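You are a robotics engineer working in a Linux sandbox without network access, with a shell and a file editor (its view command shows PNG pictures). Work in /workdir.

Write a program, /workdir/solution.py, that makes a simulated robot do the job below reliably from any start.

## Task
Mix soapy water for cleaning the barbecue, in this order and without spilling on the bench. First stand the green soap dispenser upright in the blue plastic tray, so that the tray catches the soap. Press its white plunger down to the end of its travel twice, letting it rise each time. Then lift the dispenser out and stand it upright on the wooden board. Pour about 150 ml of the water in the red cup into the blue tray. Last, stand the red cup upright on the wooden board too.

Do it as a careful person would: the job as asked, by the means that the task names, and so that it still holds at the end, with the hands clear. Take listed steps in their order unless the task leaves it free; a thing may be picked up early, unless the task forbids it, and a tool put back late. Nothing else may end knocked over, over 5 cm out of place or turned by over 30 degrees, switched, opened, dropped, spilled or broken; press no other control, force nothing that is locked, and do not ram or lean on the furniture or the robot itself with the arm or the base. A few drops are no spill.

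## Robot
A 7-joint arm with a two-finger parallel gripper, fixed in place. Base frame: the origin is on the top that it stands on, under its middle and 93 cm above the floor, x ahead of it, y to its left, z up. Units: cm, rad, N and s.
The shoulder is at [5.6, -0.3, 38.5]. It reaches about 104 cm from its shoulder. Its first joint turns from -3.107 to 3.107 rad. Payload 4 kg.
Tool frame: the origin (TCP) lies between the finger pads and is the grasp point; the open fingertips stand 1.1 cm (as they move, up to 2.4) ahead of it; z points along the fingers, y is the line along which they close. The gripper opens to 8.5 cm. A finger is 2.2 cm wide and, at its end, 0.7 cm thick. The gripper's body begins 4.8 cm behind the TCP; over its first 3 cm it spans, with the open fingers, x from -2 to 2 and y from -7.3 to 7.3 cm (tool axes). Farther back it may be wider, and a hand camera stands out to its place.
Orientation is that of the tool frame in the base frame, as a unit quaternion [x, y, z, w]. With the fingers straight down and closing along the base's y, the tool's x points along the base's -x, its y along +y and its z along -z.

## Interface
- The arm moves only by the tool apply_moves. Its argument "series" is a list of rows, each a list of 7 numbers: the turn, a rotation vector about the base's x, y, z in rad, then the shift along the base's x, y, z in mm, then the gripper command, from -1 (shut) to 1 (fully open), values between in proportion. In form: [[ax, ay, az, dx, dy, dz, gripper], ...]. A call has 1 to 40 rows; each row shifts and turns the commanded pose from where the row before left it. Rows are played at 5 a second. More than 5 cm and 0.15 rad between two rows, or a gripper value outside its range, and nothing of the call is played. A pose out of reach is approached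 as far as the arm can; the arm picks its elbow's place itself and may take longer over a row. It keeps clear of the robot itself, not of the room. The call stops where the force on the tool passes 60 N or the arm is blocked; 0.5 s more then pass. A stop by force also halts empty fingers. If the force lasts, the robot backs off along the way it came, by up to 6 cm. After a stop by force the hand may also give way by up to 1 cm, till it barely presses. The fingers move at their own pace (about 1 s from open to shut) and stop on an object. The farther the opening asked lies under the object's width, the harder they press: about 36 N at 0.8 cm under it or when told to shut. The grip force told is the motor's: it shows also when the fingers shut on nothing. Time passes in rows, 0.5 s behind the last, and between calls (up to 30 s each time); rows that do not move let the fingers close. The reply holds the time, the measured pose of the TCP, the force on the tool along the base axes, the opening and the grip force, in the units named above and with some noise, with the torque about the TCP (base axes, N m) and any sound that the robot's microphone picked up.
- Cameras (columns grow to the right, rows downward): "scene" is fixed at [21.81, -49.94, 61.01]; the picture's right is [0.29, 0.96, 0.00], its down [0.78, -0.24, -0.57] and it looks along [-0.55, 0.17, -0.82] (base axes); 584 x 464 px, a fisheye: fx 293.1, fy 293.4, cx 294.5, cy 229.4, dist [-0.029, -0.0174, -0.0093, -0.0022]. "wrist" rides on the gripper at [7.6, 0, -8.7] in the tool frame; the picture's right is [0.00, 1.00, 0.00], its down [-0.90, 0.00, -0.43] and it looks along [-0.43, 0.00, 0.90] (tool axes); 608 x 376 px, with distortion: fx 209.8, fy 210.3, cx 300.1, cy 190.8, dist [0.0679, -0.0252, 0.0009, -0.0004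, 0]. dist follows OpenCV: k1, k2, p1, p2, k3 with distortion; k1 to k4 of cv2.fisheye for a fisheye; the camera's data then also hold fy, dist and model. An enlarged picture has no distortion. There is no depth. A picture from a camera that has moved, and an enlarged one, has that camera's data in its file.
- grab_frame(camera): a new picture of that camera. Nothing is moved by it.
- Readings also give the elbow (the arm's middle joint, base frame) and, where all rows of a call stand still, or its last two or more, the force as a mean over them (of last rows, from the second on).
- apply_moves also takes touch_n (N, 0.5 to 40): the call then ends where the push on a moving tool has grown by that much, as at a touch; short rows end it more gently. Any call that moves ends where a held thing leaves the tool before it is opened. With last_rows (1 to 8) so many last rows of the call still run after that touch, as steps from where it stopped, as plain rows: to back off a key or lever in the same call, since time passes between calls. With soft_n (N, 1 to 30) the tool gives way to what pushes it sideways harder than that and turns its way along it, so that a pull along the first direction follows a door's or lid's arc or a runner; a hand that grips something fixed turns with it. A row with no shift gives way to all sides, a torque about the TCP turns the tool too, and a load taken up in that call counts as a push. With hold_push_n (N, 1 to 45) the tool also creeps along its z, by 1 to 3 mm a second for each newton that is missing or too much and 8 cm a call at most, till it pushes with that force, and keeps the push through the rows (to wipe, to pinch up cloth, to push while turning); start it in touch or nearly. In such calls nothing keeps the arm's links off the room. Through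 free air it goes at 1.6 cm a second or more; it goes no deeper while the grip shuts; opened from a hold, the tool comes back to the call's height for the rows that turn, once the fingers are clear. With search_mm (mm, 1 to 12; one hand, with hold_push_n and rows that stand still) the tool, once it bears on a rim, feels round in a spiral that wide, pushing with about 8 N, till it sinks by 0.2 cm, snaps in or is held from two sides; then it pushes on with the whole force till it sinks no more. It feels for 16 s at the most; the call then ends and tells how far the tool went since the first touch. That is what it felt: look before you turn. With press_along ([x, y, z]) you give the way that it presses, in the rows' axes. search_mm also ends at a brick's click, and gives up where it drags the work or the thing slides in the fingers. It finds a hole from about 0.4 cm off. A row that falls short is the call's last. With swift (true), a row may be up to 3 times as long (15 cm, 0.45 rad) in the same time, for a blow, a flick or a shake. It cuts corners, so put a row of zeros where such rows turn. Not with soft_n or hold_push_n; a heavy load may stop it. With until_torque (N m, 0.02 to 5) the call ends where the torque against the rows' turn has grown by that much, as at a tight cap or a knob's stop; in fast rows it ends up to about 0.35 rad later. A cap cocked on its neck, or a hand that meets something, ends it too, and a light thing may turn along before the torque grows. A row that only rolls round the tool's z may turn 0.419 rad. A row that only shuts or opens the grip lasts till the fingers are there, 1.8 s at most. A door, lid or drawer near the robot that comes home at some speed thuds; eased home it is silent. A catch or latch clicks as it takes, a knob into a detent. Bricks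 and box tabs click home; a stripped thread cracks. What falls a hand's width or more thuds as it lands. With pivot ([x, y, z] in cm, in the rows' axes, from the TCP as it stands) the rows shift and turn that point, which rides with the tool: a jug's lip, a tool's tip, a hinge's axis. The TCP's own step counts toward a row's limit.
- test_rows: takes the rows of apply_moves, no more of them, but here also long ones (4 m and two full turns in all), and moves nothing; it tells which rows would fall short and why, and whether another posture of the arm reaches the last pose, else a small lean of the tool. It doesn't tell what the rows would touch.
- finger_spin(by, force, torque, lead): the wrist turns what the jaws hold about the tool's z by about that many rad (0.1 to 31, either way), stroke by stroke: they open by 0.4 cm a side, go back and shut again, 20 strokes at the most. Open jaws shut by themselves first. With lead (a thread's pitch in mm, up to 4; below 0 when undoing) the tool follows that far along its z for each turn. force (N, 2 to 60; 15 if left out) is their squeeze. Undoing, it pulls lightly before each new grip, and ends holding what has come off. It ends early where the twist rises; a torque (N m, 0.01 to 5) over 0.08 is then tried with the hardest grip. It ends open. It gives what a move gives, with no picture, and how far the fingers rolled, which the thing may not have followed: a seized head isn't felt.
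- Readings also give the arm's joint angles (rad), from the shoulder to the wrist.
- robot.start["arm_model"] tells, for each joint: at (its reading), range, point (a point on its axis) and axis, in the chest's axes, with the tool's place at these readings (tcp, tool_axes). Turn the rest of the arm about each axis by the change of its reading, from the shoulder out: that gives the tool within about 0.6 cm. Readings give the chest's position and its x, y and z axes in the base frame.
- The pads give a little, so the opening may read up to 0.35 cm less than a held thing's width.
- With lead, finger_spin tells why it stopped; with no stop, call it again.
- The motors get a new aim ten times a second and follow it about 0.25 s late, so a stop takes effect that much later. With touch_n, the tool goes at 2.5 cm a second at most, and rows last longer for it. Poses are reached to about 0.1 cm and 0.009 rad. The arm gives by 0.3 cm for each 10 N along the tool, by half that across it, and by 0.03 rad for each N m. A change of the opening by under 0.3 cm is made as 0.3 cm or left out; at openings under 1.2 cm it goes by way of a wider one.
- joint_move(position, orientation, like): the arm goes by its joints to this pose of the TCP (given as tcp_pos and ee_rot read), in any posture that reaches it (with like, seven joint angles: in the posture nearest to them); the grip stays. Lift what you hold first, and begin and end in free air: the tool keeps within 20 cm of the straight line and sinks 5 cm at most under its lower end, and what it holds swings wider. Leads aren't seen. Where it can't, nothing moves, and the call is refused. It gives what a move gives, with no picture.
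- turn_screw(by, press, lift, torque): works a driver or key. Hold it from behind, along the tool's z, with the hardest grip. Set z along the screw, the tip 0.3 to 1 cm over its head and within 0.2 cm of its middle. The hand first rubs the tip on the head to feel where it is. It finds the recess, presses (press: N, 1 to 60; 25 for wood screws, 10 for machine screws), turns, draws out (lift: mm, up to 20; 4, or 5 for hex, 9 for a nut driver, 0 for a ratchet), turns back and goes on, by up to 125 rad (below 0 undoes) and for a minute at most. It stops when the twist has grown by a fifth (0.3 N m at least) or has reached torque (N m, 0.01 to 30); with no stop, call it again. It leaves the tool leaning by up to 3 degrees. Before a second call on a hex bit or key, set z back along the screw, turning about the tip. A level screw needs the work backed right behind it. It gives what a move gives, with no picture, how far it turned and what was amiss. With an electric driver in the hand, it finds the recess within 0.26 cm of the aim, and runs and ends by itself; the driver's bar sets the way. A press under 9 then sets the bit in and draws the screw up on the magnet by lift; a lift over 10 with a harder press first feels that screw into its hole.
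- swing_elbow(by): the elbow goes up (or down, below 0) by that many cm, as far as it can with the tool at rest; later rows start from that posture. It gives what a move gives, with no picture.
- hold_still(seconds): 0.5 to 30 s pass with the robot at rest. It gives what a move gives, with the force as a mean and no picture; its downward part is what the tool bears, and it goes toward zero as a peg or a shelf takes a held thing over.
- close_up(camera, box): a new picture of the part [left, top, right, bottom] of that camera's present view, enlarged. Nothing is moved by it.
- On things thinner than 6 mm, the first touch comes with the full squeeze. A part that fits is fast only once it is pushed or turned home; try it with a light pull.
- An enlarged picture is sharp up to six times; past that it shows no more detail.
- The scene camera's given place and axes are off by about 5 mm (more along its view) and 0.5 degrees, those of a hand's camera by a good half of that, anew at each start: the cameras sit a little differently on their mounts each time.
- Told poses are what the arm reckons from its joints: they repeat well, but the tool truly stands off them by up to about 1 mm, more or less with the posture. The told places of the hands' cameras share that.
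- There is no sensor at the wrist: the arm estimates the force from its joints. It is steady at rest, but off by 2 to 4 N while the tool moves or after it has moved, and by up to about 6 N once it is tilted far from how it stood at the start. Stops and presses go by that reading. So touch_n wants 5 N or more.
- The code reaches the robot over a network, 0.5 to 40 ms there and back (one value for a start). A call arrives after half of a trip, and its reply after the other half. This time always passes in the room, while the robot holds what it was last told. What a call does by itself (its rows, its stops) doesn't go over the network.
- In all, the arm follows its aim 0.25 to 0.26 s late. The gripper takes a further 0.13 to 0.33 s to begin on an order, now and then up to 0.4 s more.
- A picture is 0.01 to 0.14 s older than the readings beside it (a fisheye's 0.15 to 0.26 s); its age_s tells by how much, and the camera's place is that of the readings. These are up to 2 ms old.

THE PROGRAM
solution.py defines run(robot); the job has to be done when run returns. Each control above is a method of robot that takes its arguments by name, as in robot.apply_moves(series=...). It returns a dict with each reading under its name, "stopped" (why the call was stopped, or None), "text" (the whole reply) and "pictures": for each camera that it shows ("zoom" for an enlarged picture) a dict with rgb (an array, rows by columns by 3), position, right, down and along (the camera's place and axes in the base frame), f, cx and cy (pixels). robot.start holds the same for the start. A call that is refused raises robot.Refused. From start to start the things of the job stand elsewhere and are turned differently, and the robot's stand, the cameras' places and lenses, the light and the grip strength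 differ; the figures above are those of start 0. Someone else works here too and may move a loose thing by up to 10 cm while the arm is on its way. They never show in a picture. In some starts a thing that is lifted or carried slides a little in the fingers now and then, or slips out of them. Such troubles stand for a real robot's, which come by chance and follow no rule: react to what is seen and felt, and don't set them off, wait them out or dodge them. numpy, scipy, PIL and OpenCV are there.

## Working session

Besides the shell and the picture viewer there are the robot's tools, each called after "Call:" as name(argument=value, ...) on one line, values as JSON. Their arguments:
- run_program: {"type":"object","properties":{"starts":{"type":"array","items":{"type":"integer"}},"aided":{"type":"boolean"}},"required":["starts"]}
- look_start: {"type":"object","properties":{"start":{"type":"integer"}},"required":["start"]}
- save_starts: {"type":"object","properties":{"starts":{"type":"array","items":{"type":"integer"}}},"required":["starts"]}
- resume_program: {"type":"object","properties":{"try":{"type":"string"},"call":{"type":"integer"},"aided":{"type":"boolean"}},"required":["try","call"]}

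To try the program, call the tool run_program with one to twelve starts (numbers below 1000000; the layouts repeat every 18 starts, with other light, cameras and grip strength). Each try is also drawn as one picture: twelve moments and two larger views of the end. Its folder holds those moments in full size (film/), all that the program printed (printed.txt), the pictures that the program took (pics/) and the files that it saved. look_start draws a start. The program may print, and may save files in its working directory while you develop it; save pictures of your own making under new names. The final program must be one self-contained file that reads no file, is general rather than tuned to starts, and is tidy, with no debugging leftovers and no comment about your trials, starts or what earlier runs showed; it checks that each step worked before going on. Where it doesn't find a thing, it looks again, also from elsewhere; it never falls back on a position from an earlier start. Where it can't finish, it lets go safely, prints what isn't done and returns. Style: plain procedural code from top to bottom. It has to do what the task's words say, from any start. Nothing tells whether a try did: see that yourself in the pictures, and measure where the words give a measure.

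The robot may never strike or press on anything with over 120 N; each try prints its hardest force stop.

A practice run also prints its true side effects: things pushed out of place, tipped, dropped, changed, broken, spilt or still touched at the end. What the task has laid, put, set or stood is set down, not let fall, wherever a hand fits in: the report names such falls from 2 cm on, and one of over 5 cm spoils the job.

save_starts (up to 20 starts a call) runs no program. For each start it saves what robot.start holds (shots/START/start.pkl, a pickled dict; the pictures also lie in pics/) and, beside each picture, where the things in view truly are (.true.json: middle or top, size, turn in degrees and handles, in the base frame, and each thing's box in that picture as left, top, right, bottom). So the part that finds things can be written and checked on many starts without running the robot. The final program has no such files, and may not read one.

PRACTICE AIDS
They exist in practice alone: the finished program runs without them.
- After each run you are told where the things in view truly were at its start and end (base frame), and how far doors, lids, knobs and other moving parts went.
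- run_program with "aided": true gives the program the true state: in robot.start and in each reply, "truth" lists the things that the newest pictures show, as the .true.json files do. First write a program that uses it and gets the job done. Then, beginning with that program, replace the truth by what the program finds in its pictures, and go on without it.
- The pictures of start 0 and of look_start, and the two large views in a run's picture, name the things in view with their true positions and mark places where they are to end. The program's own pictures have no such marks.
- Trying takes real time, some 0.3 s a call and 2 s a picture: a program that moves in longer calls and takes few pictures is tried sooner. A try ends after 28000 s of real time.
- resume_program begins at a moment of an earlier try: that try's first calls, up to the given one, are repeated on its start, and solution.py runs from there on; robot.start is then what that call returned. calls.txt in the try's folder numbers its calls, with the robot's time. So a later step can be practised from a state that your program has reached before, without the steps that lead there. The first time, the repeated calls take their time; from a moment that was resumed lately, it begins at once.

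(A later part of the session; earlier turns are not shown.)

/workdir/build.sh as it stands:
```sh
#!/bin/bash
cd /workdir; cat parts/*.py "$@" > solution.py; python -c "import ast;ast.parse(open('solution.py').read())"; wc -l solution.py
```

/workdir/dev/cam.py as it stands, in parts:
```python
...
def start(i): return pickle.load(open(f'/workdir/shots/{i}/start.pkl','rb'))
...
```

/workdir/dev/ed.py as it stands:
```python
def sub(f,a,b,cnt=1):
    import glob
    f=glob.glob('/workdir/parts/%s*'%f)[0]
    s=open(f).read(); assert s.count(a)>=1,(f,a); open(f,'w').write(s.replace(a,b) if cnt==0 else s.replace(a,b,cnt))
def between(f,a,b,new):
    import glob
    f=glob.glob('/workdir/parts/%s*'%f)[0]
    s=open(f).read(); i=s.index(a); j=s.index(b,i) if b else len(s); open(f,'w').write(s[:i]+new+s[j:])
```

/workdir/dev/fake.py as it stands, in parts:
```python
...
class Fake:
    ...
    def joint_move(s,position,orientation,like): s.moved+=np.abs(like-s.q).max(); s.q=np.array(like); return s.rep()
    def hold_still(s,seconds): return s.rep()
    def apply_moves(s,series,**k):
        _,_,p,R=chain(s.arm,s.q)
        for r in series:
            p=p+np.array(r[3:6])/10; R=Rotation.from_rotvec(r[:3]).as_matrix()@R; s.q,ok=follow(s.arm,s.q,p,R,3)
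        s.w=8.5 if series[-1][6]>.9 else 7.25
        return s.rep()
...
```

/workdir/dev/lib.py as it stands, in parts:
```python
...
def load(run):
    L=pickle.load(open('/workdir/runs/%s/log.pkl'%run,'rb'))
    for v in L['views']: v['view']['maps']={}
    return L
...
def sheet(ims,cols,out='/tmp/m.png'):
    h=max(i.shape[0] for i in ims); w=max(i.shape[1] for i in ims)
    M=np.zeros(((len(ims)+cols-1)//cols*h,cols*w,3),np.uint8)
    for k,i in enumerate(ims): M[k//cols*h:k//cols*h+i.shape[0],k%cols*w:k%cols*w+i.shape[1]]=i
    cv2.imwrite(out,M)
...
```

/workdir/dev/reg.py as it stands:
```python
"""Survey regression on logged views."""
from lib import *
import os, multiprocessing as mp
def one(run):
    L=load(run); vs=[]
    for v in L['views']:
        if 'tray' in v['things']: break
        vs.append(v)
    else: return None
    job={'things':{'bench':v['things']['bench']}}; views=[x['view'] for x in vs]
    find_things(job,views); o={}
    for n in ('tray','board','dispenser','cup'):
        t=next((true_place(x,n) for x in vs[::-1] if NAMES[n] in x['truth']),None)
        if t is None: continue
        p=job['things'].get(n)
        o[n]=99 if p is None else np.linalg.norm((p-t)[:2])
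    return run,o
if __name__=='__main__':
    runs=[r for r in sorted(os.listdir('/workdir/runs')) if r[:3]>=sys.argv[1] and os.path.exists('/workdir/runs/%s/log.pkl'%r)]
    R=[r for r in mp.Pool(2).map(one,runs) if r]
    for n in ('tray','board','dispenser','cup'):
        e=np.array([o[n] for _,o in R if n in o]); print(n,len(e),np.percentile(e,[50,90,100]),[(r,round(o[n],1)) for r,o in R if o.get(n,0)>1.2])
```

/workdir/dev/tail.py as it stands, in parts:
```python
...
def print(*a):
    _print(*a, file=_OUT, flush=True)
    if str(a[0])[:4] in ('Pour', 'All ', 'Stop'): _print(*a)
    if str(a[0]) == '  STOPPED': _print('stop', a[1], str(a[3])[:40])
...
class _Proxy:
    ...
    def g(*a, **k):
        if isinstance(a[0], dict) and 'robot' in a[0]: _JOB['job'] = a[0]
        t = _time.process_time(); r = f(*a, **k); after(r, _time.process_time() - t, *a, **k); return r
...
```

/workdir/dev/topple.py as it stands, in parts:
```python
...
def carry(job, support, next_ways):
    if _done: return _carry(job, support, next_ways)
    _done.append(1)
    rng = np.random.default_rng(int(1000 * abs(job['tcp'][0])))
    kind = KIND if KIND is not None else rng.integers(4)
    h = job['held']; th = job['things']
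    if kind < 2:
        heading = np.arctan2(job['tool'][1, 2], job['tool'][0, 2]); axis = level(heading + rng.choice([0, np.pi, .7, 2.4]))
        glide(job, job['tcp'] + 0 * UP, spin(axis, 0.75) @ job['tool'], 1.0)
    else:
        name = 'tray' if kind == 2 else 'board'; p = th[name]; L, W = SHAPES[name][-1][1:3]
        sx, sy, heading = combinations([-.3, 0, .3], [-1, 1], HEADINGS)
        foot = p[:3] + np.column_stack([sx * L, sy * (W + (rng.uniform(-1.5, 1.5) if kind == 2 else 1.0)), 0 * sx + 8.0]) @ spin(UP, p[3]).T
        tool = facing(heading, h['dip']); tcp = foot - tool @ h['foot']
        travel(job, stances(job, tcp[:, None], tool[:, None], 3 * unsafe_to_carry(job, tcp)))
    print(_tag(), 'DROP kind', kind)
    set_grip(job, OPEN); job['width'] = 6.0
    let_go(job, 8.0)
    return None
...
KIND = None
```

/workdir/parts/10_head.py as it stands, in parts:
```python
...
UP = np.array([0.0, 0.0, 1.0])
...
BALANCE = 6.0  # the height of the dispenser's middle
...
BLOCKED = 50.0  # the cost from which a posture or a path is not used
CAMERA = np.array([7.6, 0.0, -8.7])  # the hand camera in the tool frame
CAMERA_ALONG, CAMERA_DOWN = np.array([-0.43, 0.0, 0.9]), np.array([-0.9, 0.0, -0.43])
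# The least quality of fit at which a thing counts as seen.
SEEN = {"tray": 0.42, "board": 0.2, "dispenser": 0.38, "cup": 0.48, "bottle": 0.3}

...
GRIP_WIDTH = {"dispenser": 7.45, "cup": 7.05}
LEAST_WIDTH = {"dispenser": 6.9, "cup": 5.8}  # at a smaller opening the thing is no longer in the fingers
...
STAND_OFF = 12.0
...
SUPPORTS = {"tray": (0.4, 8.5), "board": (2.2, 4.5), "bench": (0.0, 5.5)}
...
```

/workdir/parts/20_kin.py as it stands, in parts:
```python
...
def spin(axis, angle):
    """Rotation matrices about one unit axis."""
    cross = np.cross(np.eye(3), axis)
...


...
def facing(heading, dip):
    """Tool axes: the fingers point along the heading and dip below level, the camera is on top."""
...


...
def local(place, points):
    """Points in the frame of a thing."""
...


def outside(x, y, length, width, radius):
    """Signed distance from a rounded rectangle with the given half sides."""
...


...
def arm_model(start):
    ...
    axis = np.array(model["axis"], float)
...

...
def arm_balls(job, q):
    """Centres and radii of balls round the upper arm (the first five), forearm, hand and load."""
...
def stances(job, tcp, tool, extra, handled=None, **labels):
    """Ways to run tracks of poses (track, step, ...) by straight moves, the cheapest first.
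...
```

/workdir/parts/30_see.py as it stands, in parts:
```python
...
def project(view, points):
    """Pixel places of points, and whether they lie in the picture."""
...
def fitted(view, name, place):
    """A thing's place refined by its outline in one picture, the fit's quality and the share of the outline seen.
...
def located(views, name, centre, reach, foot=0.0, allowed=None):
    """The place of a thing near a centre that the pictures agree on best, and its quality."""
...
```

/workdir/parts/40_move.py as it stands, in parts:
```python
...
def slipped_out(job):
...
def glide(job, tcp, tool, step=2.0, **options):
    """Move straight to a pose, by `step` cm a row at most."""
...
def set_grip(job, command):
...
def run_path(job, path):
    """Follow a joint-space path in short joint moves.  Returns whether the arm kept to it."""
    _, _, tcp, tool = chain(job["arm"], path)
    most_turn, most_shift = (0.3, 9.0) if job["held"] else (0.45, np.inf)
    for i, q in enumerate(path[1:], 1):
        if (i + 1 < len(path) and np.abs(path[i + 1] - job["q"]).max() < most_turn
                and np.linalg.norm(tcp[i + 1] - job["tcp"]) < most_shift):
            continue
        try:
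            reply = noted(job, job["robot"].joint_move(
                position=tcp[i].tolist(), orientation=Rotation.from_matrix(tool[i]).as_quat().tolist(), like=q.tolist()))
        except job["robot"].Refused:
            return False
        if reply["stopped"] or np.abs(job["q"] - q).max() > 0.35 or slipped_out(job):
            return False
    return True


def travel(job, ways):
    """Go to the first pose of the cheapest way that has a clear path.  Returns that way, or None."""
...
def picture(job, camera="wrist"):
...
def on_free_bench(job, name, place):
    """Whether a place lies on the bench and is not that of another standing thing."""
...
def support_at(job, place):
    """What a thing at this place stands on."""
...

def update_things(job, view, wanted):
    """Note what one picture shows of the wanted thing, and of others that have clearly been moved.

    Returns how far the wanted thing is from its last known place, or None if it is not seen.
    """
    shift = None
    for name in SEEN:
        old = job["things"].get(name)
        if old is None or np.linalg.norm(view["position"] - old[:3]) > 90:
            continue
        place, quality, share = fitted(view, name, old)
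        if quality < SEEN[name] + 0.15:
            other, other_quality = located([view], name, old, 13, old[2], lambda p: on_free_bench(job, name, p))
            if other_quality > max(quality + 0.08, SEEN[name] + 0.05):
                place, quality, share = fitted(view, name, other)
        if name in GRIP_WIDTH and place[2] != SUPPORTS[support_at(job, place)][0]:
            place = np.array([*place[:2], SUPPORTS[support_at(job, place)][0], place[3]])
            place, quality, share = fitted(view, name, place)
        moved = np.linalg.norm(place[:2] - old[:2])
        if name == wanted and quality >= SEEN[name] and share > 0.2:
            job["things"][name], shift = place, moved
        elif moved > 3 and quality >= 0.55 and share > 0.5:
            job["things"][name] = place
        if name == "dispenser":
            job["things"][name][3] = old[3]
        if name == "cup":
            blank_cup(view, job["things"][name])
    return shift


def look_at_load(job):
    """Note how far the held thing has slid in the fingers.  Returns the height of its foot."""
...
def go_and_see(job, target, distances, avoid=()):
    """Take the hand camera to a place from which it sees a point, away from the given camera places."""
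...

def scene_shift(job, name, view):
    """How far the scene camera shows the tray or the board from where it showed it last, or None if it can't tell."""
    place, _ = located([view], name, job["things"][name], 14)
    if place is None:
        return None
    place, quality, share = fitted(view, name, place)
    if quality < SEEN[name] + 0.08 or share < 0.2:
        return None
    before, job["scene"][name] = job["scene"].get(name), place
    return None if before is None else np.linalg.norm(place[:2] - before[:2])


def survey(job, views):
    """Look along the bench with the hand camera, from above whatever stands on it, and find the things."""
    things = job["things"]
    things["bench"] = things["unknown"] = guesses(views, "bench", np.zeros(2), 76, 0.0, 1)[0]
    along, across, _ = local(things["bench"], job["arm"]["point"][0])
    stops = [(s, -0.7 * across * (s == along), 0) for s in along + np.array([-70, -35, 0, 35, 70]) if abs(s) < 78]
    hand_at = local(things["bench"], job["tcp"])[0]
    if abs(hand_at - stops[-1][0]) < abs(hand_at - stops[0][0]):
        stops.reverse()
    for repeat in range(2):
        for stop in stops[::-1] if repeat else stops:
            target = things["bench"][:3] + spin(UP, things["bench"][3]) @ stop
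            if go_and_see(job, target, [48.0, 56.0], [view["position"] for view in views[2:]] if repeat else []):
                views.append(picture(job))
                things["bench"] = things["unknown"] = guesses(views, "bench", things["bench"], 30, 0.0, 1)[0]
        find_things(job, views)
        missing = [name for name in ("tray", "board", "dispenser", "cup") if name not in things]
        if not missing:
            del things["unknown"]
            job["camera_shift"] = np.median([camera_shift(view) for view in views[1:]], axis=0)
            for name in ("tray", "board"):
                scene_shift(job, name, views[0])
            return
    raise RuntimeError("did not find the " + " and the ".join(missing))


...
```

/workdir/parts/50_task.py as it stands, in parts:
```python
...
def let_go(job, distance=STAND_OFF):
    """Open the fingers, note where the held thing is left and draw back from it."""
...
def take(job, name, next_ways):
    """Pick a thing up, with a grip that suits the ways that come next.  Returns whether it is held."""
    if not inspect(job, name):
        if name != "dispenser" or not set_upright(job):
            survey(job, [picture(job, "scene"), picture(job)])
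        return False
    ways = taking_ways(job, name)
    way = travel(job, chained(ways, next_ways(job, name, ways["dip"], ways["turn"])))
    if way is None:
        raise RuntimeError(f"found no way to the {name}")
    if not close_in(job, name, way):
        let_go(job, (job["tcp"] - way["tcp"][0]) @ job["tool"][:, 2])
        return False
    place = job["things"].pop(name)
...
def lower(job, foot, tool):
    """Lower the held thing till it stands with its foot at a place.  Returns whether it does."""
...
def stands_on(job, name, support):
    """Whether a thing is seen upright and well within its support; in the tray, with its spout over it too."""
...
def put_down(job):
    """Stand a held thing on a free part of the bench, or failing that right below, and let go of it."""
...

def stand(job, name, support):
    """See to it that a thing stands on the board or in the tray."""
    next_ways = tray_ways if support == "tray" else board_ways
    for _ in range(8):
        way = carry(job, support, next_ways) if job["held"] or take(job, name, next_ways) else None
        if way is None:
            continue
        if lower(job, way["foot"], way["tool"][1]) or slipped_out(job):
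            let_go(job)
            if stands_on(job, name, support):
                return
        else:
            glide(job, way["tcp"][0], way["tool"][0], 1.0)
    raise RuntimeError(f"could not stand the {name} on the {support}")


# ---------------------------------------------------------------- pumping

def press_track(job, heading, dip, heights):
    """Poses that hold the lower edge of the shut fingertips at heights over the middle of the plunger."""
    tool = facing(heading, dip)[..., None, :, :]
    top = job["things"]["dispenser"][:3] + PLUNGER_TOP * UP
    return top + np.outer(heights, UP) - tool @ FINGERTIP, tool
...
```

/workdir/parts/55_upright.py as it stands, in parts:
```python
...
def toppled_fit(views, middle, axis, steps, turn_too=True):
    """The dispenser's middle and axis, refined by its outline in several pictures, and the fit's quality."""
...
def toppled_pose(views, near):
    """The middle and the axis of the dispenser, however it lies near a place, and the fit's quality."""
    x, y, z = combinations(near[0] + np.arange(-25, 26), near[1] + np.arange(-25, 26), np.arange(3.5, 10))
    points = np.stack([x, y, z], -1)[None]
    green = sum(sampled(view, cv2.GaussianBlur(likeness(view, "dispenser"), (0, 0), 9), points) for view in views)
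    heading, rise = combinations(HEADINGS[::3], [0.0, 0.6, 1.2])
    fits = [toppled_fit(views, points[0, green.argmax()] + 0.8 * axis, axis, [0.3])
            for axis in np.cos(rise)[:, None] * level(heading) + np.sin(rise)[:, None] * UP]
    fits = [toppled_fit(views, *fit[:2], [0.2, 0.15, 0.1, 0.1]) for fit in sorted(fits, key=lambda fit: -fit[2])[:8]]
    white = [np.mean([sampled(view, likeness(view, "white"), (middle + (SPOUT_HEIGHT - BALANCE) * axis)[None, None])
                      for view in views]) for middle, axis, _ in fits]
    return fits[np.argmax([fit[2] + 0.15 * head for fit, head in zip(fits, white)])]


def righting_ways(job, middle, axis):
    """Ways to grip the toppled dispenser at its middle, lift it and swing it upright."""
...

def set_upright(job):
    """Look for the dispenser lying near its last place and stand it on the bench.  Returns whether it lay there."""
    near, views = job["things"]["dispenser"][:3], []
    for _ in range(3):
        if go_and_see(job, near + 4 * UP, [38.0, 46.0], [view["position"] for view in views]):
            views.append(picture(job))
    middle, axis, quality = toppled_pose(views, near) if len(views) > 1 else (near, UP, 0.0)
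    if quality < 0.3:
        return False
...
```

View /workdir/runs/022_start1/film.png

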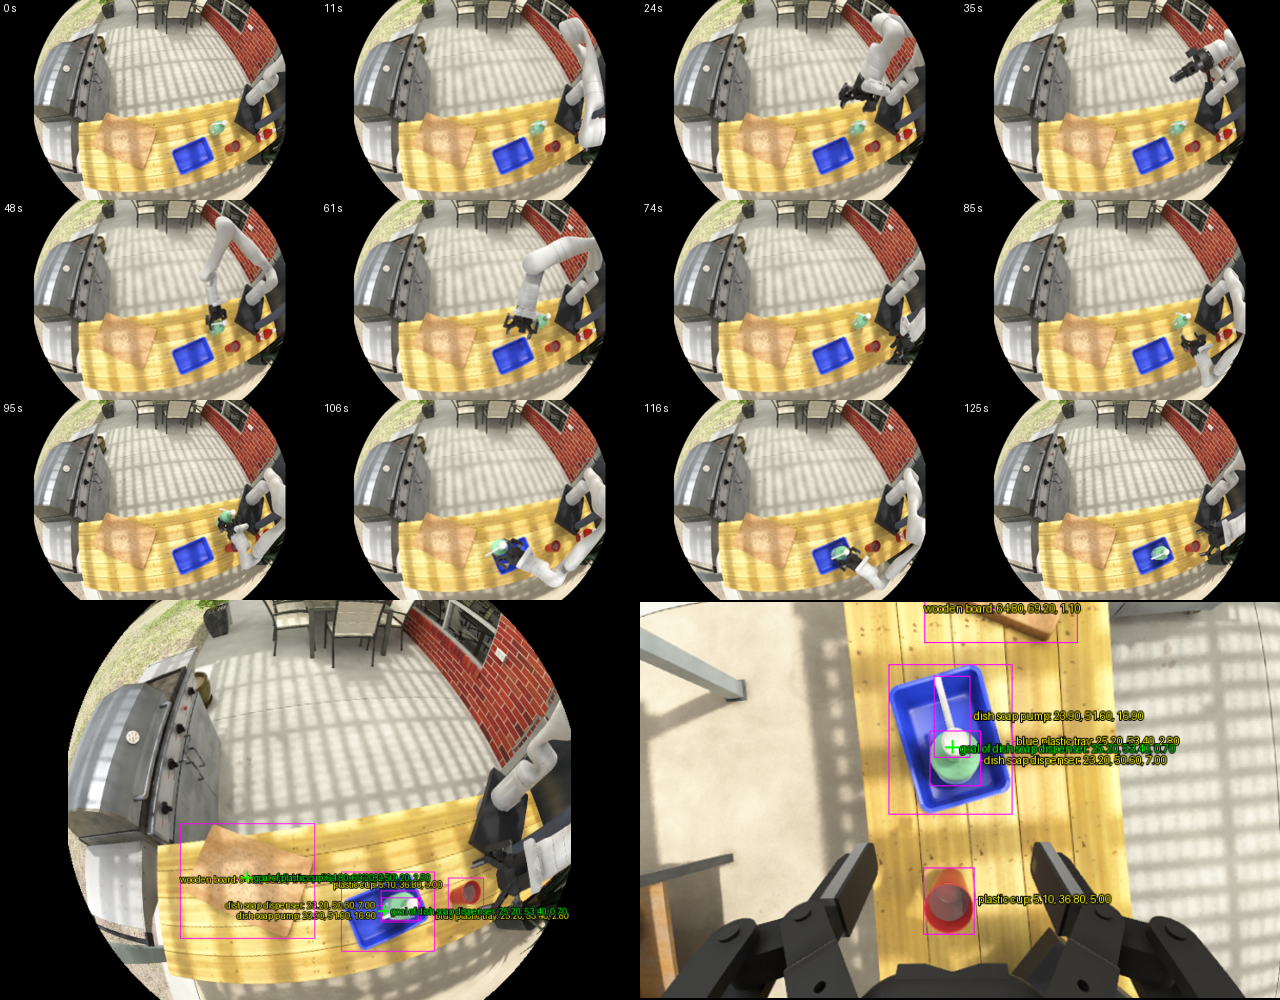

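```bash
cd /workdir && cat > dev/mast.py <<'EOF'

def stand(job, *a):
    target = np.array([-4.0, 17.0, 78.0])
    for cam in ([30, -38, 50], [55, 17, 45], [-5, -45, 50], [45, 45, 50]):
        cam = np.array(cam, float); d = (target - cam) / np.linalg.norm(target - cam)
        dip = -np.arcsin(d[2]) - 0.445; heading = np.arctan2(d[1], d[0])
        tool = facing(heading + np.array([-.5, -.25, 0, .25, .5]), dip + np.zeros(5)); tool = np.concatenate([tool, facing(heading + np.array([-.5, -.25, 0, .25, .5]), dip + .45 + np.zeros(5))])
        tool = np.concatenate([tool, tool @ spin(UP, np.pi), tool @ spin(UP, np.pi / 2), tool @ spin(UP, -np.pi / 2)])
        ok = (tool @ CAMERA_ALONG) @ d > 0.85
        if travel(job, stances(job, (cam - tool @ CAMERA)[:, None], tool[:, None], BLOCKED * ~ok)): picture(job)
    raise RuntimeError('test over')
EOF
./build.sh dev/tail.py dev/mast.py
```

```text
1471 solution.py
```

Call:
run_program(starts=[1], aided=true)

```text
start 1: the program ran to its end; ended at 49 s after 31 calls; force stops 0; side effects: none; picture: runs/023_start1/film.png
truly, at the start (base frame, cm): dish soap dispenser middle [21.1, 31.6, 6.6], turned 127.0 degrees; blue plastic tray middle [25.2, 53.4, 2.8], turned -124.0 degrees; dish soap pump middle [22.1, 32.4, 16.5], slid to -0.0 (shut 0.0, open 1.3); wooden board middle [64.8, 69.2, 1.1], turned 18.0 degrees; plastic cup middle [5.1, 36.8, 5.0], turned 118.0 degrees; washing-up liquid middle [-18.3, 17.0, 11.3], turned 135.0 degrees
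truly, at the end (base frame, cm): dish soap dispenser middle [21.1, 31.6, 6.6], turned 127.0 degrees; blue plastic tray middle [25.2, 53.4, 2.8], turned -124.0 degrees; dish soap pump middle [22.1, 32.4, 16.5], slid to -0.0 (shut 0.0, open 1.3); wooden board middle [64.8, 69.2, 1.1], turned 18.0 degrees; plastic cup middle [5.1, 36.8, 5.0], turned 118.0 degrees
truly, parts that move: dish soap pump slides from 0 (shut) to 13 (open) mm: -0 at the start, -0 to -0 on the way, -0 at the end; top bench drawer slides from 0 (shut) to 330 (open) mm: 0 at the start, 0 to 0 on the way, 0 at the end
Stopped: test over. Not done: stand the dispenser in the tray; press its plunger twice; stand the dispenser on the board; pour the water into the tray; stand the cup on the board.
```

```bash
cd /workdir/dev && python - <<'EOF'
from lib import *
L=load('023_start1'); ims=[]
for v in L['views']:
    V=v['view']
    if V['along'][2]>-.2:
        print(v['n'],V['position'],V['along']); im=V['rgb'][...,::-1].copy()
        P=np.array([(-6.5,17,z) for z in range(10,111,10)],float); u,w,ok=project(V,P)
        for a,b,p in zip(u[ok],w[ok],P[ok]): cv2.circle(im,(int(a),int(b)),2,(0,0,255),-1); cv2.putText(im,'%d'%p[2],(int(a)+4,int(b)),0,.3,(0,0,255))
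        ims.append(im)
sheet(ims,2)
EOF
```

```text
31 [55.24 16.92 45.13] [-0.77  0.42  0.49]
```

View /tmp/m.png

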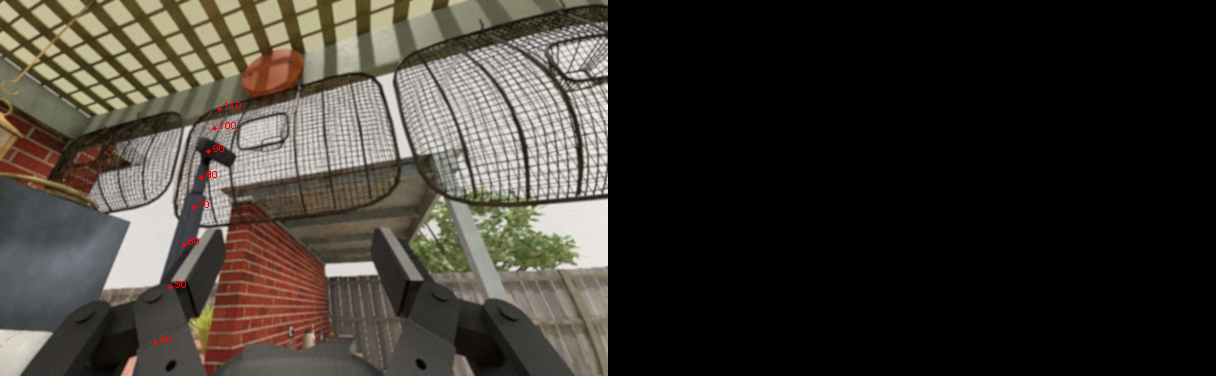

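```bash
cd /workdir/dev && head -c 1500 nets2.py; python - <<'EOF'
from lib import *
for run in ('022_start1','017_start1','023_start1'):
    L=load(run); arm=arm_model(L); q=arm['at']
    bench=[v['things']['bench'] for v in L['views'] if 'tray' in v['things']][0]; b0=[v['things']['bench'] for v in L['views'] if 'bench' in v['things']][0]
    print(run,bench,b0,'robot',local(bench,arm['point'][0]))
    n,name,k,r=L['log'][0]
    for tag,qq in (('start',q),('stop',np.array(r['joint angles'])),('goal',np.array(k['like']))):
        c,rad=arm_balls({'arm':arm,'held':None},qq); l=local(bench,c); print('  ',tag,'elbow',l[3:5].mean(0),'fore',l[6],'wrist',l[8],l[9])
EOF
```

```text
from cam import *
pics={p['id']:p for p in pickle.load(open('/tmp/netpics.pkl','rb'))}
ims=[]
for i in (98,65,53,83,27,'w5'):
    p=pics[i]; im=np.zeros((464,608,3),'u1'); h,w=p['rgb'].shape[:2]; im[:h,:w]=p['rgb'][...,::-1]; im=cv2.resize(im,None,fx=1.6,fy=1.6)
    for t,z,c in ((-20,70,(0,0,255)),(-25,70,(0,255,0)),(-25,75,(255,255,0)),(-20,75,(255,0,255)),(-25,120,(0,255,255)),(-20,120,(255,0,0))):
        P=np.array([[s,t,z] for s in np.arange(-110,111,5.)]); uv,ok=project(p,P)
        for k in np.nonzero(ok)[0]:
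            cv2.circle(im,tuple(((uv[k]+.5)*1.6).astype(int)),3 if P[k,0]%50==0 else 1,c,-1)
    cv2.putText(im,'%s %s'%(p['id'],p['position'].round()),(5,730),0,.6,(255,0,255),2); ims.append(im)
cv2.imwrite('/tmp/m.png',np.vstack([np.hstack(ims[k*2:k*2+2]) for k in range(3)]))
022_start1 [26.   44.    0.    0.79] [26.   44.    0.    0.79] robot [-45.25 -16.96  25.65]
   start elbow [-40.24 -11.45  79.9 ] fore [-31.64   1.28  76.56] wrist [-20.92  12.51  73.23] [-25.16  15.52  73.23]
   stop elbow [-39.95 -11.45  79.87] fore [-31.02   0.94  76.15] wrist [-20.05  11.74  72.23] [-24.13  14.93  72.63]
   goal elbow [-30.21  -9.87  77.14] fore [-16.4   -4.25  72.16] wrist [-1.62 -1.03 67.31] [-3.56  3.79 67.04]
017_start1 [26.   44.    0.    0.79] [26.   44.    0.    0.79] robot [-45.25 -16.96  25.65]
   start elbow [-40.24 -11.45  79.9 ] fore [-31.64   1.28  76.56] wrist [-20.92  12.51  73.23] [-25.16  15.52  73.23]
   stop elbow [-40.09 -11.5   79.89] fore [-31.29   1.03  76.31] wrist [-20.42  11.99  72.58] [-24.56  15.12  72.88]
   goal elbow [-31.72 -10.72  77.84] fore [-18.65  -3.3   73.25] wrist [-4.49  1.82 68.18] [-6.66  6.45 69.12]
023_start1 [26.   44.    0.    0.79] [26.   44.    0.    0.79] robot [-45.25 -16.96  25.65]
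   start elbow [-40.24 -11.45  79.9 ] fore [-31.64   1.28  76.56] wrist [-20.92  12.51  73.23] [-25.16  15.52  73.23]
   stop elbow [-30.03 -10.28  77.14] fore [-16.33  -4.45  72.11] wrist [-1.61 -1.01 67.22] [-3.63  3.78 66.93]
   goal elbow [-30.21  -9.87  77.14] fore [-16.4   -4.25  72.16] wrist [-1.62 -1.03 67.31] [-3.56  3.79 67.04]
```

```bash
cd /workdir && cp solution.py /tmp/sol_keep.py && cat > solution.py <<'EOF'
import numpy as np
def run(robot):
    def show(tag, r):
        t = r['text']; i = t.find('leant')
        print(tag, np.round(r['joint angles'], 2).tolist(), r['stopped'] and r['stopped'][:50], t[max(i-14,0):i+35].replace('\n','|') if i >= 0 else '')
    p = np.array(robot.start['tcp_pos']); o = robot.start['ee_rot']; q = robot.start['joint angles']
    show('still', robot.hold_still(seconds=1))
    for name, d in (('down', [0, 0, -3]), ('up', [0, 0, 3]), ('+x', [3, 0, 0]), ('+y', [0, 3, 0]), ('-y', [0, -3, 0]), ('+x+y', [4, 4, 0])):
        show(name, robot.apply_moves(series=[[0, 0, 0, *(np.array(d) * 2.0).tolist(), 1]] * 5))
        r = robot.joint_move(position=p.tolist(), orientation=o, like=q)
        if r['stopped']: show(' back', r)
EOF
```

```text
(no output)
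```

Call:
run_program(starts=[1], aided=true)

```text
start 1: the program crashed; ended at 8 s after 7 calls; force stops 0; side effects: none; picture: runs/024_start1/film.png
truly, at the start (base frame, cm): dish soap dispenser middle [21.1, 31.6, 6.6], turned 127.0 degrees; blue plastic tray middle [25.2, 53.4, 2.8], turned -124.0 degrees; dish soap pump middle [22.1, 32.4, 16.5], slid to -0.0 (shut 0.0, open 1.3); wooden board middle [64.8, 69.2, 1.1], turned 18.0 degrees; plastic cup middle [5.1, 36.8, 5.0], turned 118.0 degrees; washing-up liquid middle [-18.3, 17.0, 11.3], turned 135.0 degrees
truly, at the end (base frame, cm): dish soap dispenser middle [21.1, 31.6, 6.6], turned 127.0 degrees; blue plastic tray middle [25.2, 53.4, 2.8], turned -124.0 degrees; dish soap pump middle [22.1, 32.4, 16.5], slid to -0.0 (shut 0.0, open 1.3); wooden board middle [64.8, 69.2, 1.1], turned 18.0 degrees; plastic cup middle [5.1, 36.8, 5.0], turned 118.0 degrees; washing-up liquid middle [-18.3, 17.0, 11.3], turned 135.0 degrees
truly, parts that move: dish soap pump slides from 0 (shut) to 13 (open) mm: -0 at the start, -0 to -0 on the way, -0 at the end
still [1.69, 0.18, -0.05, 1.61, 0.01, 1.36, 1.4] None 
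down [1.68, 0.2, -0.06, 1.68, 0.01, 1.26, 1.4] None 
up [1.67, 0.17, -0.07, 1.56, 0.01, 1.41, 1.4] None 
+x [1.61, 0.17, -0.05, 1.62, 0.01, 1.35, 1.48] None 
Traceback (most recent call last):
  File "solution.py", line 10, in run
    r = robot.joint_move(position=p.tolist(), orientation=o, like=q)
Refused: it found no way there; nothing moved
```

```bash
cd /workdir && ./build.sh; cat runs/024_start1/printed.txt | tail -12
```

```text
1373 solution.py
  File "<frozen runpy>", line 203, in _run_module_as_main
  File "<frozen runpy>", line 88, in _run_code
  File "solution.py", line 10, in run
    r = robot.joint_move(position=p.tolist(), orientation=o, like=q)
           ~~~~~~~~~~~~^^
Refused: it found no way there; nothing moved
```

```bash
cd /workdir/dev && cat > ref.py <<'EOF'
from lib import *
import os,re
ok=[]
for run in sorted(os.listdir('/workdir/runs')):
    if run[:3]<'016' or not os.path.exists('/workdir/runs/%s/log.pkl'%run): continue
    L=load(run); arm=arm_model(L); log={n:(name,k,r) for n,name,k,r in L['log']}
    def gap(q):
        c,rad=arm_balls({'arm':arm,'held':None},np.array(q)); g=np.hypot(c[:,0]+6.5,c[:,1]-17)-rad; i=g.argmin(); return g[i],i,c[i]
    for n,(name,k,r) in log.items():
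        if name=='joint_move' and not r['stopped']: g=gap(r['joint angles']); ok.append((g[0],g[1],*g[2]))
    for line in open('/workdir/runs/%s/debug.txt'%run):
        m=re.match(r'\s+REFUSED (\d+) (\w+)',line)
        if m:
            n=int(m[1]); b=max(x for x in log if x<n and 'joint angles' in log[x][2]) if n>1 else None
            q=log[b][2]['joint angles'] if b else arm['at']; g=gap(q)
            print(run,n,'from',np.array(q),'axis gap %.1f'%g[0],g[1],g[2])
ok=np.array(ok); print(len(ok)); print(ok[np.argsort(ok[:,0])[:14]])
EOF
OMP_NUM_THREADS=1 python ref.py
```

```text
Traceback (most recent call last):
  File "/workdir/dev/ref.py", line 11, in <module>
    for line in open('/workdir/runs/%s/debug.txt'%run):
                ~~~~^^^^^^^^^^^^^^^^^^^^^^^^^^^^^^^^^^
FileNotFoundError: [Errno 2] No such file or directory: '/workdir/runs/016_start19/debug.txt'
```

```bash
cd /workdir/dev && sed -i "s#    for line in open('/workdir/runs/%s/debug.txt'%run):#    f='/workdir/runs/%s/debug.txt'%run\n    for line in open(f if os.path.exists(f) else f.replace('debug','printed')):#" ref.py && OMP_NUM_THREADS=1 python ref.py
```

```text
016_start36 36 from [ 1.42  0.48  0.03  1.4  -0.12  1.21  0.92] axis gap 8.0 4 [ 6.23 19.77 75.73]
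016_start36 43 from [ 1.07  0.04 -0.51  1.88 -0.41  0.74  0.25] axis gap 8.5 6 [ 6.54 15.53 75.31]
016_start36 80 from [ 1.33  0.21 -0.06  2.13  1.15  0.97 -2.12] axis gap 9.5 4 [ 5.38  8.76 79.73]
017_start0 17 from [ 1.73 -0.27  0.4   2.    0.13  1.23 -0.15] axis gap 13.9 9 [11.49 20.25 73.57]
017_start0 18 from [ 1.73 -0.27  0.4   2.    0.13  1.23 -0.15] axis gap 13.9 9 [11.49 20.25 73.57]
017_start1 2 from [ 1.67  0.18 -0.05  1.62 -0.05  1.3   1.37] axis gap 6.5 5 [ 4.47 15.06 78.1 ]
018_start9 4 from [-0.83  0.49 -0.79  2.03 -0.53  1.45  2.28] axis gap 22.9 0 [10.12 -5.43 51.55]
020_start10 18 from [-0.61  0.01 -0.63  1.68 -0.04  1.75  0.21] axis gap 14.0 4 [ 5.76  2.53 80.59]
020_start10 22 from [-0.83  0.05 -0.76  1.87 -0.33  1.11 -0.7 ] axis gap 15.5 4 [ 6.87  1.45 80.64]
020_start14 69 from [ 1.54  0.01  0.45  2.18  0.41  1.24 -2.16] axis gap 13.1 4 [ 3.79  2.16 80.54]
020_start7 219 from [ 0.84  1.39 -1.74  1.19  0.36  1.49  1.63] axis gap 18.7 0 [16.23 10.24 41.3 ]
020_start9 4 from [-0.82  0.48 -0.78  2.03 -0.54  1.45  2.29] axis gap 22.8 0 [10.11 -5.33 51.6 ]
021_start7 183 from [-0.01  1.19  1.65  1.96  0.41  1.65 -0.91] axis gap 26.7 0 [19.76 -0.85 43.72]
022_start10 19 from [-0.62 -0.03 -0.6   1.78  0.    1.48 -0.  ] axis gap 12.3 4 [ 4.46  3.56 80.48]
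022_start10 33 from [-1.2  -0.09  0.42  2.12  0.01  1.18 -1.84] axis gap 10.7 3 [ 1.02  3.19 80.3 ]
023_start1 17 from [ 0.63  1.1  -0.87  1.14 -0.87  1.36  0.95] axis gap 20.4 0 [16.91  7.2  45.3 ]
023_start1 24 from [ 0.54  1.72 -1.2   0.93  0.69 -0.77 -0.28] axis gap 22.3 0 [18.89  6.9  36.54]
4370
[[ 4.28  1.    2.61 18.74 51.65]
 [ 4.51  1.    2.33 20.52 48.58]
 [ 4.89  1.    2.51 21.08 47.37]
 [ 5.01  1.    2.45 21.48 46.38]
 [ 5.12 13.   -0.9  20.88 39.59]
 [ 5.13  1.    2.25 22.1  44.3 ]
 [ 5.81  1.    3.21 21.76 45.9 ]
 [ 5.84  1.    3.75 20.51 48.98]
 [ 5.88  1.    3.79 20.51 48.98]
 [ 5.91  1.    3.72 20.8  48.4 ]
 [ 6.01  1.    3.94 20.47 49.1 ]
 [ 6.05  6.   -3.85  6.68 74.62]
 [ 6.24  1.    3.97 21.08 47.82]
 [ 6.31  1.    4.81 17.25 53.88]]
```

```bash
cd /workdir/dev && cat > rw.py <<'EOF'
from lib import *
import lib
L=load('022_start6'); arm=arm_model(L)
v=[v for v in L['views'] if v['n']<=116][-1]
job={'arm':arm,'things':dict(v['things']),'held':None}; print(job['things'])
middle=np.array([-1.46,-35.29,3.57]); axis=np.array([-.95,-.3,-.02]); axis/=np.linalg.norm(axis)
print('gap to tray',outside(*local(job['things']['tray'],middle)[:2],10.8,7.8,1.9))
print(len(righting_ways(job,middle,axis)['cost']))
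job['things'].pop('tray'); lib.support_at=lambda *a:'bench'
w=righting_ways(job,middle,axis); print(len(w['cost']),w['cost'][:5])
EOF
OMP_NUM_THREADS=1 python rw.py
```

```text
{'bench': array([ 12.  , -18.  ,   0.  ,   1.57]), 'tray': array([  9.13, -42.73,   0.  ,   0.2 ]), 'board': array([ 10.97, -84.79,   0.  ,   0.53]), 'cup': array([33.34,  0.6 ,  0.  ,  0.  ]), 'bottle': array([24.68, 16.71,  0.  ,  0.03]), 'dispenser': array([ -2.77, -32.39,   0.  ,   2.76])}
gap to tray 1.5566571264968552
0
27 [2.95 3.11 3.19 3.19 3.29]
```

```bash
cd /workdir/dev && python - <<'EOF'
from ed import *
between('40','def update_things(','        if name in GRIP_WIDTH and','''def found_near(job, view, name, old):
    """A thing's place in one picture, at or near an old place; the fit's quality and the share of the outline seen."""
    place, quality, share = fitted(view, name, old)
    if quality < SEEN[name] + 0.15:
        other, other_quality = located([view], name, old, 13, old[2], lambda p: on_free_bench(job, name, p))
        if other_quality > max(quality + 0.08, SEEN[name] + 0.05):
            return fitted(view, name, other)
    return place, quality, share


def update_things(job, view, wanted):
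    """Note what one picture shows of the wanted thing, and of others that have clearly been moved.

    Returns how far the wanted thing is from its last known place, or None if it is not seen.
    """
    shift = None
    for name in SEEN:
        old = job["things"].get(name)
        if old is None or np.linalg.norm(view["position"] - old[:3]) > 90:
            continue
        place, quality, share = found_near(job, view, name, old)
''')
between('40','def scene_shift(','def survey(','''def scene_shift(job, name, view):
    """How far the scene camera shows the tray or the board from where it showed it last, or None if it can't tell."""
    before = job["scene"].get(name)
    place, quality, share = found_near(job, view, name, job["things"][name] if before is None else before)
    if quality < SEEN[name] + 0.08 or share < 0.2:
        return None
    job["scene"][name] = place
    return None if before is None else np.linalg.norm(place[:2] - before[:2])


''')
sub('10','SEEN = {"tray": 0.42,','SEEN = {"tray": 0.55,')
sub('50','''        if name != "dispenser" or not set_upright(job):
            survey(job, [picture(job, "scene"), picture(job)])
''','''        survey(job, [picture(job, "scene"), picture(job)])
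''')
between('50','def stand(','# ---------------------------------------------------------------- pumping','''def stand(job, name, support):
    """See to it that a thing stands on the board or in the tray."""
    next_ways = tray_ways if support == "tray" else board_ways
    for attempt in range(8):
        if attempt and name == "dispenser" and not job["held"]:
            set_upright(job)
        way = carry(job, support, next_ways) if job["held"] or take(job, name, next_ways) else None
        if way is None:
            continue
        if lower(job, way["foot"], way["tool"][1]):
            let_go(job)
            if stands_on(job, name, support):
                return
        elif slipped_out(job):
            let_go(job)
        else:
            glide(job, way["tcp"][0], way["tool"][0], 1.0)
            job["scene"].pop(support, None)
    raise RuntimeError(f"could not stand the {name} on the {support}")


''')
sub('55','[0.0, 0.6, 1.2])','[0.0, 0.55, 1.1, 1.55])')
between('55','def set_upright(',None,'''def right_it(job, middle, axis):
    """Take the toppled dispenser, swing it upright and stand it on the bench."""
    way = travel(job, righting_ways(job, middle, axis))
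    if way is None:
        raise RuntimeError("found no way to the toppled dispenser")
    middle, axis, _ = toppled_fit([picture(job)], middle, axis, [0.15, 0.06], turn_too=False)
    blocked = glide(job, middle - STAND_OFF * way["tool"][0][:, 2], way["tool"][0], 0.5)
    if not blocked and not glide(job, middle, way["tool"][0], 0.5, touch_n=8):
        set_grip(job, 2 * (LEAST_WIDTH["dispenser"] - 0.3) / 8.5 - 1)
    if abs(job["width"] - GRIP_WIDTH["dispenser"]) > 0.5:
        let_go(job)
        return
    axes = facing(0.0, way["dip"]).T
    job["held"] = {"name": "dispenser", "dip": way["dip"], "turn": 0.0, "axes": axes, "foot": -BALANCE * axes[:, 2]}
    del job["things"]["dispenser"]
    for tcp, tool in zip(way["tcp"][3:], way["tool"][3:]):
        if not slipped_out(job):
            glide(job, tcp, tool, 1.0)
    if not slipped_out(job):
        look_at_load(job)
    put_down(job)


def set_upright(job):
    """Look from several sides at the dispenser, which may have fallen, and see to it that it stands."""
    for _ in range(4):
        near, views = job["things"]["dispenser"][:3], []
        for _ in range(3):
            if go_and_see(job, near + 4 * UP, [38.0, 46.0], [view["position"] for view in views]):
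                views.append(picture(job))
        middle, axis, quality = toppled_pose(views, near) if len(views) > 1 else (near, UP, 0.0)
        if quality < 0.3:
            survey(job, [picture(job, "scene"), picture(job)])
            continue
        for name in ("tray", "board"):
            update_things(job, views[-1], name)
        foot = SUPPORTS[support_at(job, middle)][0]
        job["things"]["dispenser"] = np.array([*middle[:2], foot, job["things"]["dispenser"][3]])
        if axis[2] > 0.98:
            return
        right_it(job, middle, axis)
    raise RuntimeError("could not set the toppled dispenser upright")
''')
s=open('topple.py').read()
s=s.replace("kind = KIND if KIND is not None else rng.integers(4)","kind = KIND if KIND is not None else rng.choice([2, 2, 3])")
open('topple.py','w').write(s)
EOF
OMP_NUM_THREADS=1 timeout 570 python reg.py 020; cd ..; ./build.sh dev/tail.py dev/topple.py
```

```text
tray 27 [0.19 0.48 0.63] []
board 27 [0.39 0.82 0.96] []
dispenser 27 [0.3  0.5  0.56] []
cup 27 [0.33 0.65 1.02] []
1502 solution.py
```

Call:
run_program(starts=[10,4,8,9,12,14,16,17], aided=true)

```text
start 10: the program ran to its end; ended at 192 s after 121 calls; force stops 0; side effects: soap bottle tipped; picture: runs/025_start10/film.png
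truly, at the start (base frame, cm): dish soap dispenser middle [47.9, 0.1, 6.6], turned 166.0 degrees; blue plastic tray middle [49.1, 24.6, 2.8], turned 89.0 degrees; dish soap pump middle [48.2, 1.3, 16.5], slid to -0.0 (shut 0.0, open 1.3); wooden board middle [82.8, 11.6, 1.1], turned 140.0 degrees; plastic cup middle [32.8, 29.9, 5.0], turned -69.0 degrees
truly, at the end (base frame, cm): dish soap dispenser middle [33.6, 9.9, 3.8], turned -64.0 degrees; blue plastic tray middle [49.1, 24.6, 2.8], turned 89.0 degrees; dish soap pump middle [25.3, 4.5, 3.2], slid to -0.0 (shut 0.0, open 1.3); wooden board middle [82.8, 11.6, 1.1], turned 140.0 degrees; plastic cup middle [32.8, 29.9, 5.0], turned -69.0 degrees; washing-up liquid middle [-5.0, 34.0, 11.3], turned 90.0 degrees
truly, parts that move: dish soap pump slides from 0 (shut) to 13 (open) mm: -0 at the start, -0 to -0 on the way, -0 at the end
Stopped: found no way to the toppled dispenser. Not done: stand the dispenser in the tray; press its plunger twice; stand the dispenser on the board; pour the water into the tray; stand the cup on the board.

start 4: the program ran to its end; ended at 278 s after 174 calls; force stops 0; side effects: none; picture: runs/025_start4/film.png
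truly, at the start (base frame, cm): dish soap dispenser middle [24.2, 18.8, 6.6], turned -44.0 degrees; blue plastic tray middle [28.1, 53.3, 2.8], turned -38.0 degrees; dish soap pump middle [23.3, 17.9, 16.5], slid to -0.0 (shut 0.0, open 1.3); wooden board middle [57.6, 72.7, 1.1], turned -88.0 degrees; plastic cup middle [20.0, 40.0, 5.0], turned -8.0 degrees
truly, at the end (base frame, cm): dish soap dispenser middle [25.6, 55.1, 7.0], turned 52.0 degrees; blue plastic tray middle [28.1, 53.3, 2.8], turned -38.0 degrees; dish soap pump middle [26.6, 54.3, 16.9], slid to -0.0 (shut 0.0, open 1.3); wooden board middle [57.6, 72.7, 1.1], turned -88.0 degrees; plastic cup middle [20.0, 40.0, 5.0], turned -8.0 degrees
truly, parts that move: dish soap pump slides from 0 (shut) to 13 (open) mm: -0 at the start, -0 to -0 on the way, -0 at the end
stop 31 the held thing left the tool; the comman
stop 81 the held thing left the tool; the comman
Stopped: test over. Not done: press its plunger twice; stand the dispenser on the board; pour the water into the tray; stand the cup on the board.

start 8: the program ran to its end; ended at 160 s after 98 calls; force stops 0; side effects: none; picture: runs/025_start8/film.png
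truly, at the start (base frame, cm): dish soap dispenser middle [26.9, 21.1, 6.6], turned 90.0 degrees; blue plastic tray middle [45.9, 25.1, 2.8], turned 134.0 degrees; dish soap pump middle [28.1, 21.1, 16.5], slid to -0.0 (shut 0.0, open 1.3); wooden board middle [84.1, 22.6, 1.1], turned 34.0 degrees; plastic cup middle [23.9, 32.3, 5.0], turned -36.0 degrees
truly, at the end (base frame, cm): dish soap dispenser middle [43.1, 27.2, 7.0], turned 71.0 degrees; blue plastic tray middle [45.9, 25.1, 2.8], turned 134.0 degrees; dish soap pump middle [44.2, 26.8, 16.9], slid to -0.0 (shut 0.0, open 1.3); wooden board middle [84.1, 22.6, 1.1], turned 34.0 degrees; plastic cup middle [23.9, 32.3, 5.0], turned -36.0 degrees
truly, parts that move: dish soap pump slides from 0 (shut) to 13 (open) mm: -0 at the start, -0 to -0 on the way, -0 at the end
Stopped: test over. Not done: press its plunger twice; stand the dispenser on the board; pour the water into the tray; stand the cup on the board.

start 9: the program ran to its end; ended at 289 s after 186 calls; force stops 0; side effects: none; picture: runs/025_start9/film.png
truly, at the start (base frame, cm): dish soap dispenser middle [0.6, 33.3, 6.6], turned 52.0 degrees; blue plastic tray middle [28.0, 19.1, 2.8], turned -100.0 degrees; dish soap pump middle [1.6, 32.5, 16.5], slid to -0.0 (shut 0.0, open 1.3); wooden board middle [21.2, -37.8, 1.1], turned 70.0 degrees; plastic cup middle [14.9, 49.5, 5.0], turned 111.0 degrees
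truly, at the end (base frame, cm): dish soap dispenser middle [29.1, 14.9, 7.0], turned 165.0 degrees; blue plastic tray middle [30.2, 18.4, 2.8], turned -106.0 degrees; dish soap pump middle [29.5, 16.1, 16.9], slid to -0.0 (shut 0.0, open 1.3); wooden board middle [21.2, -37.8, 1.1], turned 70.0 degrees; plastic cup middle [14.9, 49.5, 5.0], turned 111.0 degrees
truly, parts that move: dish soap pump slides from 0 (shut) to 13 (open) mm: -0 at the start, -0 to -0 on the way, -0 at the end
Stopped: test over. Not done: press its plunger twice; stand the dispenser on the board; pour the water into the tray; stand the cup on the board.

start 12: the program ran to its end; ended at 256 s after 170 calls; force stops 0; side effects: blue tray was pushed out of place; picture: runs/025_start12/film.png
truly, at the start (base frame, cm): dish soap dispenser middle [98.8, 14.6, 6.6], turned 11.0 degrees; blue plastic tray middle [68.8, 10.6, 2.8], turned -91.0 degrees; dish soap pump middle [99.0, 13.4, 16.5], slid to -0.0 (shut 0.0, open 1.3); wooden board middle [34.0, -3.0, 1.1], turned 56.0 degrees; plastic cup middle [104.2, -9.8, 5.0], turned -20.0 degrees
truly, at the end (base frame, cm): dish soap dispenser middle [63.0, 15.7, 7.0], turned -8.0 degrees; blue plastic tray middle [62.8, 12.6, 2.8], turned -99.0 degrees; dish soap pump middle [62.8, 14.5, 16.9], slid to -0.0 (shut 0.0, open 1.3); wooden board middle [34.0, -3.0, 1.1], turned 56.0 degrees; plastic cup middle [104.2, -9.8, 5.0], turned -20.0 degrees
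truly, parts that move: dish soap pump slides from 0 (shut) to 13 (open) mm: -0 at the start, -0 to -0 on the way, -0 at the end
Stopped: test over. Not done: press its plunger twice; stand the dispenser on the board; pour the water into the tray; stand the cup on the board.

start 14: the program ran to its end; ended at 169 s after 108 calls; force stops 0; side effects: none; picture: runs/025_start14/film.png
truly, at the start (base frame, cm): dish soap dispenser middle [20.2, 34.2, 6.6], turned -167.0 degrees; blue plastic tray middle [28.9, 13.7, 2.8], turned -175.0 degrees; dish soap pump middle [19.9, 35.4, 16.5], slid to -0.0 (shut 0.0, open 1.3); wooden board middle [3.2, -36.3, 1.1], turned 111.0 degrees; plastic cup middle [18.5, 45.7, 5.0], turned 62.0 degrees; washing-up liquid middle [25.0, 65.2, 11.3], turned 0.0 degrees
truly, at the end (base frame, cm): dish soap dispenser middle [32.2, 15.6, 7.0], turned -56.0 degrees; blue plastic tray middle [28.9, 13.7, 2.8], turned -175.0 degrees; dish soap pump middle [31.1, 14.9, 16.9], slid to -0.0 (shut 0.0, open 1.3); wooden board middle [3.2, -36.3, 1.1], turned 111.0 degrees; plastic cup middle [18.5, 45.7, 5.0], turned 62.0 degrees
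truly, parts that move: dish soap pump slides from 0 (shut) to 13 (open) mm: -0 at the start, -0 to -0 on the way, -0 at the end
stop 52 the held thing left the tool; the comman
Stopped: test over. Not done: press its plunger twice; stand the dispenser on the board; pour the water into the tray; stand the cup on the board.

start 16: the program ran to its end; ended at 314 s after 185 calls; force stops 0; side effects: none; picture: runs/025_start16/film.png
truly, at the start (base frame, cm): dish soap dispenser middle [46.2, -18.0, 6.6], turned -17.0 degrees; blue plastic tray middle [49.8, -41.8, 2.8], turned 126.0 degrees; dish soap pump middle [45.8, -19.2, 16.5], slid to -0.0 (shut 0.0, open 1.3); wooden board middle [76.9, -69.3, 1.1], turned 161.0 degrees; plastic cup middle [25.7, -21.3, 5.0], turned -45.0 degrees
truly, at the end (base frame, cm): dish soap dispenser middle [48.1, -38.9, 7.0], turned 36.0 degrees; blue plastic tray middle [49.8, -41.8, 2.8], turned 126.0 degrees; dish soap pump middle [48.8, -39.9, 16.9], slid to -0.0 (shut 0.0, open 1.3); wooden board middle [76.9, -69.3, 1.1], turned 161.0 degrees; plastic cup middle [25.7, -21.3, 5.0], turned -45.0 degrees
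truly, parts that move: dish soap pump slides from 0 (shut) to 13 (open) mm: -0 at the start, -0 to -0 on the way, -0 at the end
Stopped: test over. Not done: press its plunger twice; stand the dispenser on the board; pour the water into the tray; stand the cup on the board.

start 17: the program ran to its end; ended at 355 s after 219 calls; force stops 0; side effects: none; picture: runs/025_start17/film.png
truly, at the start (base frame, cm): dish soap dispenser middle [90.1, 2.2, 6.6], turned 119.0 degrees; blue plastic tray middle [55.3, 10.4, 2.8], turned -179.0 degrees; dish soap pump middle [91.2, 2.8, 16.5], slid to -0.0 (shut 0.0, open 1.3); wooden board middle [27.8, -10.5, 1.1], turned -80.0 degrees; plastic cup middle [95.5, -13.7, 5.0], turned 130.0 degrees
truly, at the end (base frame, cm): dish soap dispenser middle [58.1, 10.6, 7.0], turned -77.0 degrees; blue plastic tray middle [55.3, 10.4, 2.8], turned -179.0 degrees; dish soap pump middle [56.9, 10.4, 16.9], slid to -0.0 (shut 0.0, open 1.3); wooden board middle [27.8, -10.5, 1.1], turned -80.0 degrees; plastic cup middle [95.5, -13.7, 5.0], turned 130.0 degrees
truly, parts that move: dish soap pump slides from 0 (shut) to 13 (open) mm: -0 at the start, -0 to -0 on the way, -0 at the end
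stop 164 the held thing left the tool; the comman
Stopped: test over. Not done: press its plunger twice; stand the dispenser on the board; pour the water into the tray; stand the cup on the board.
```

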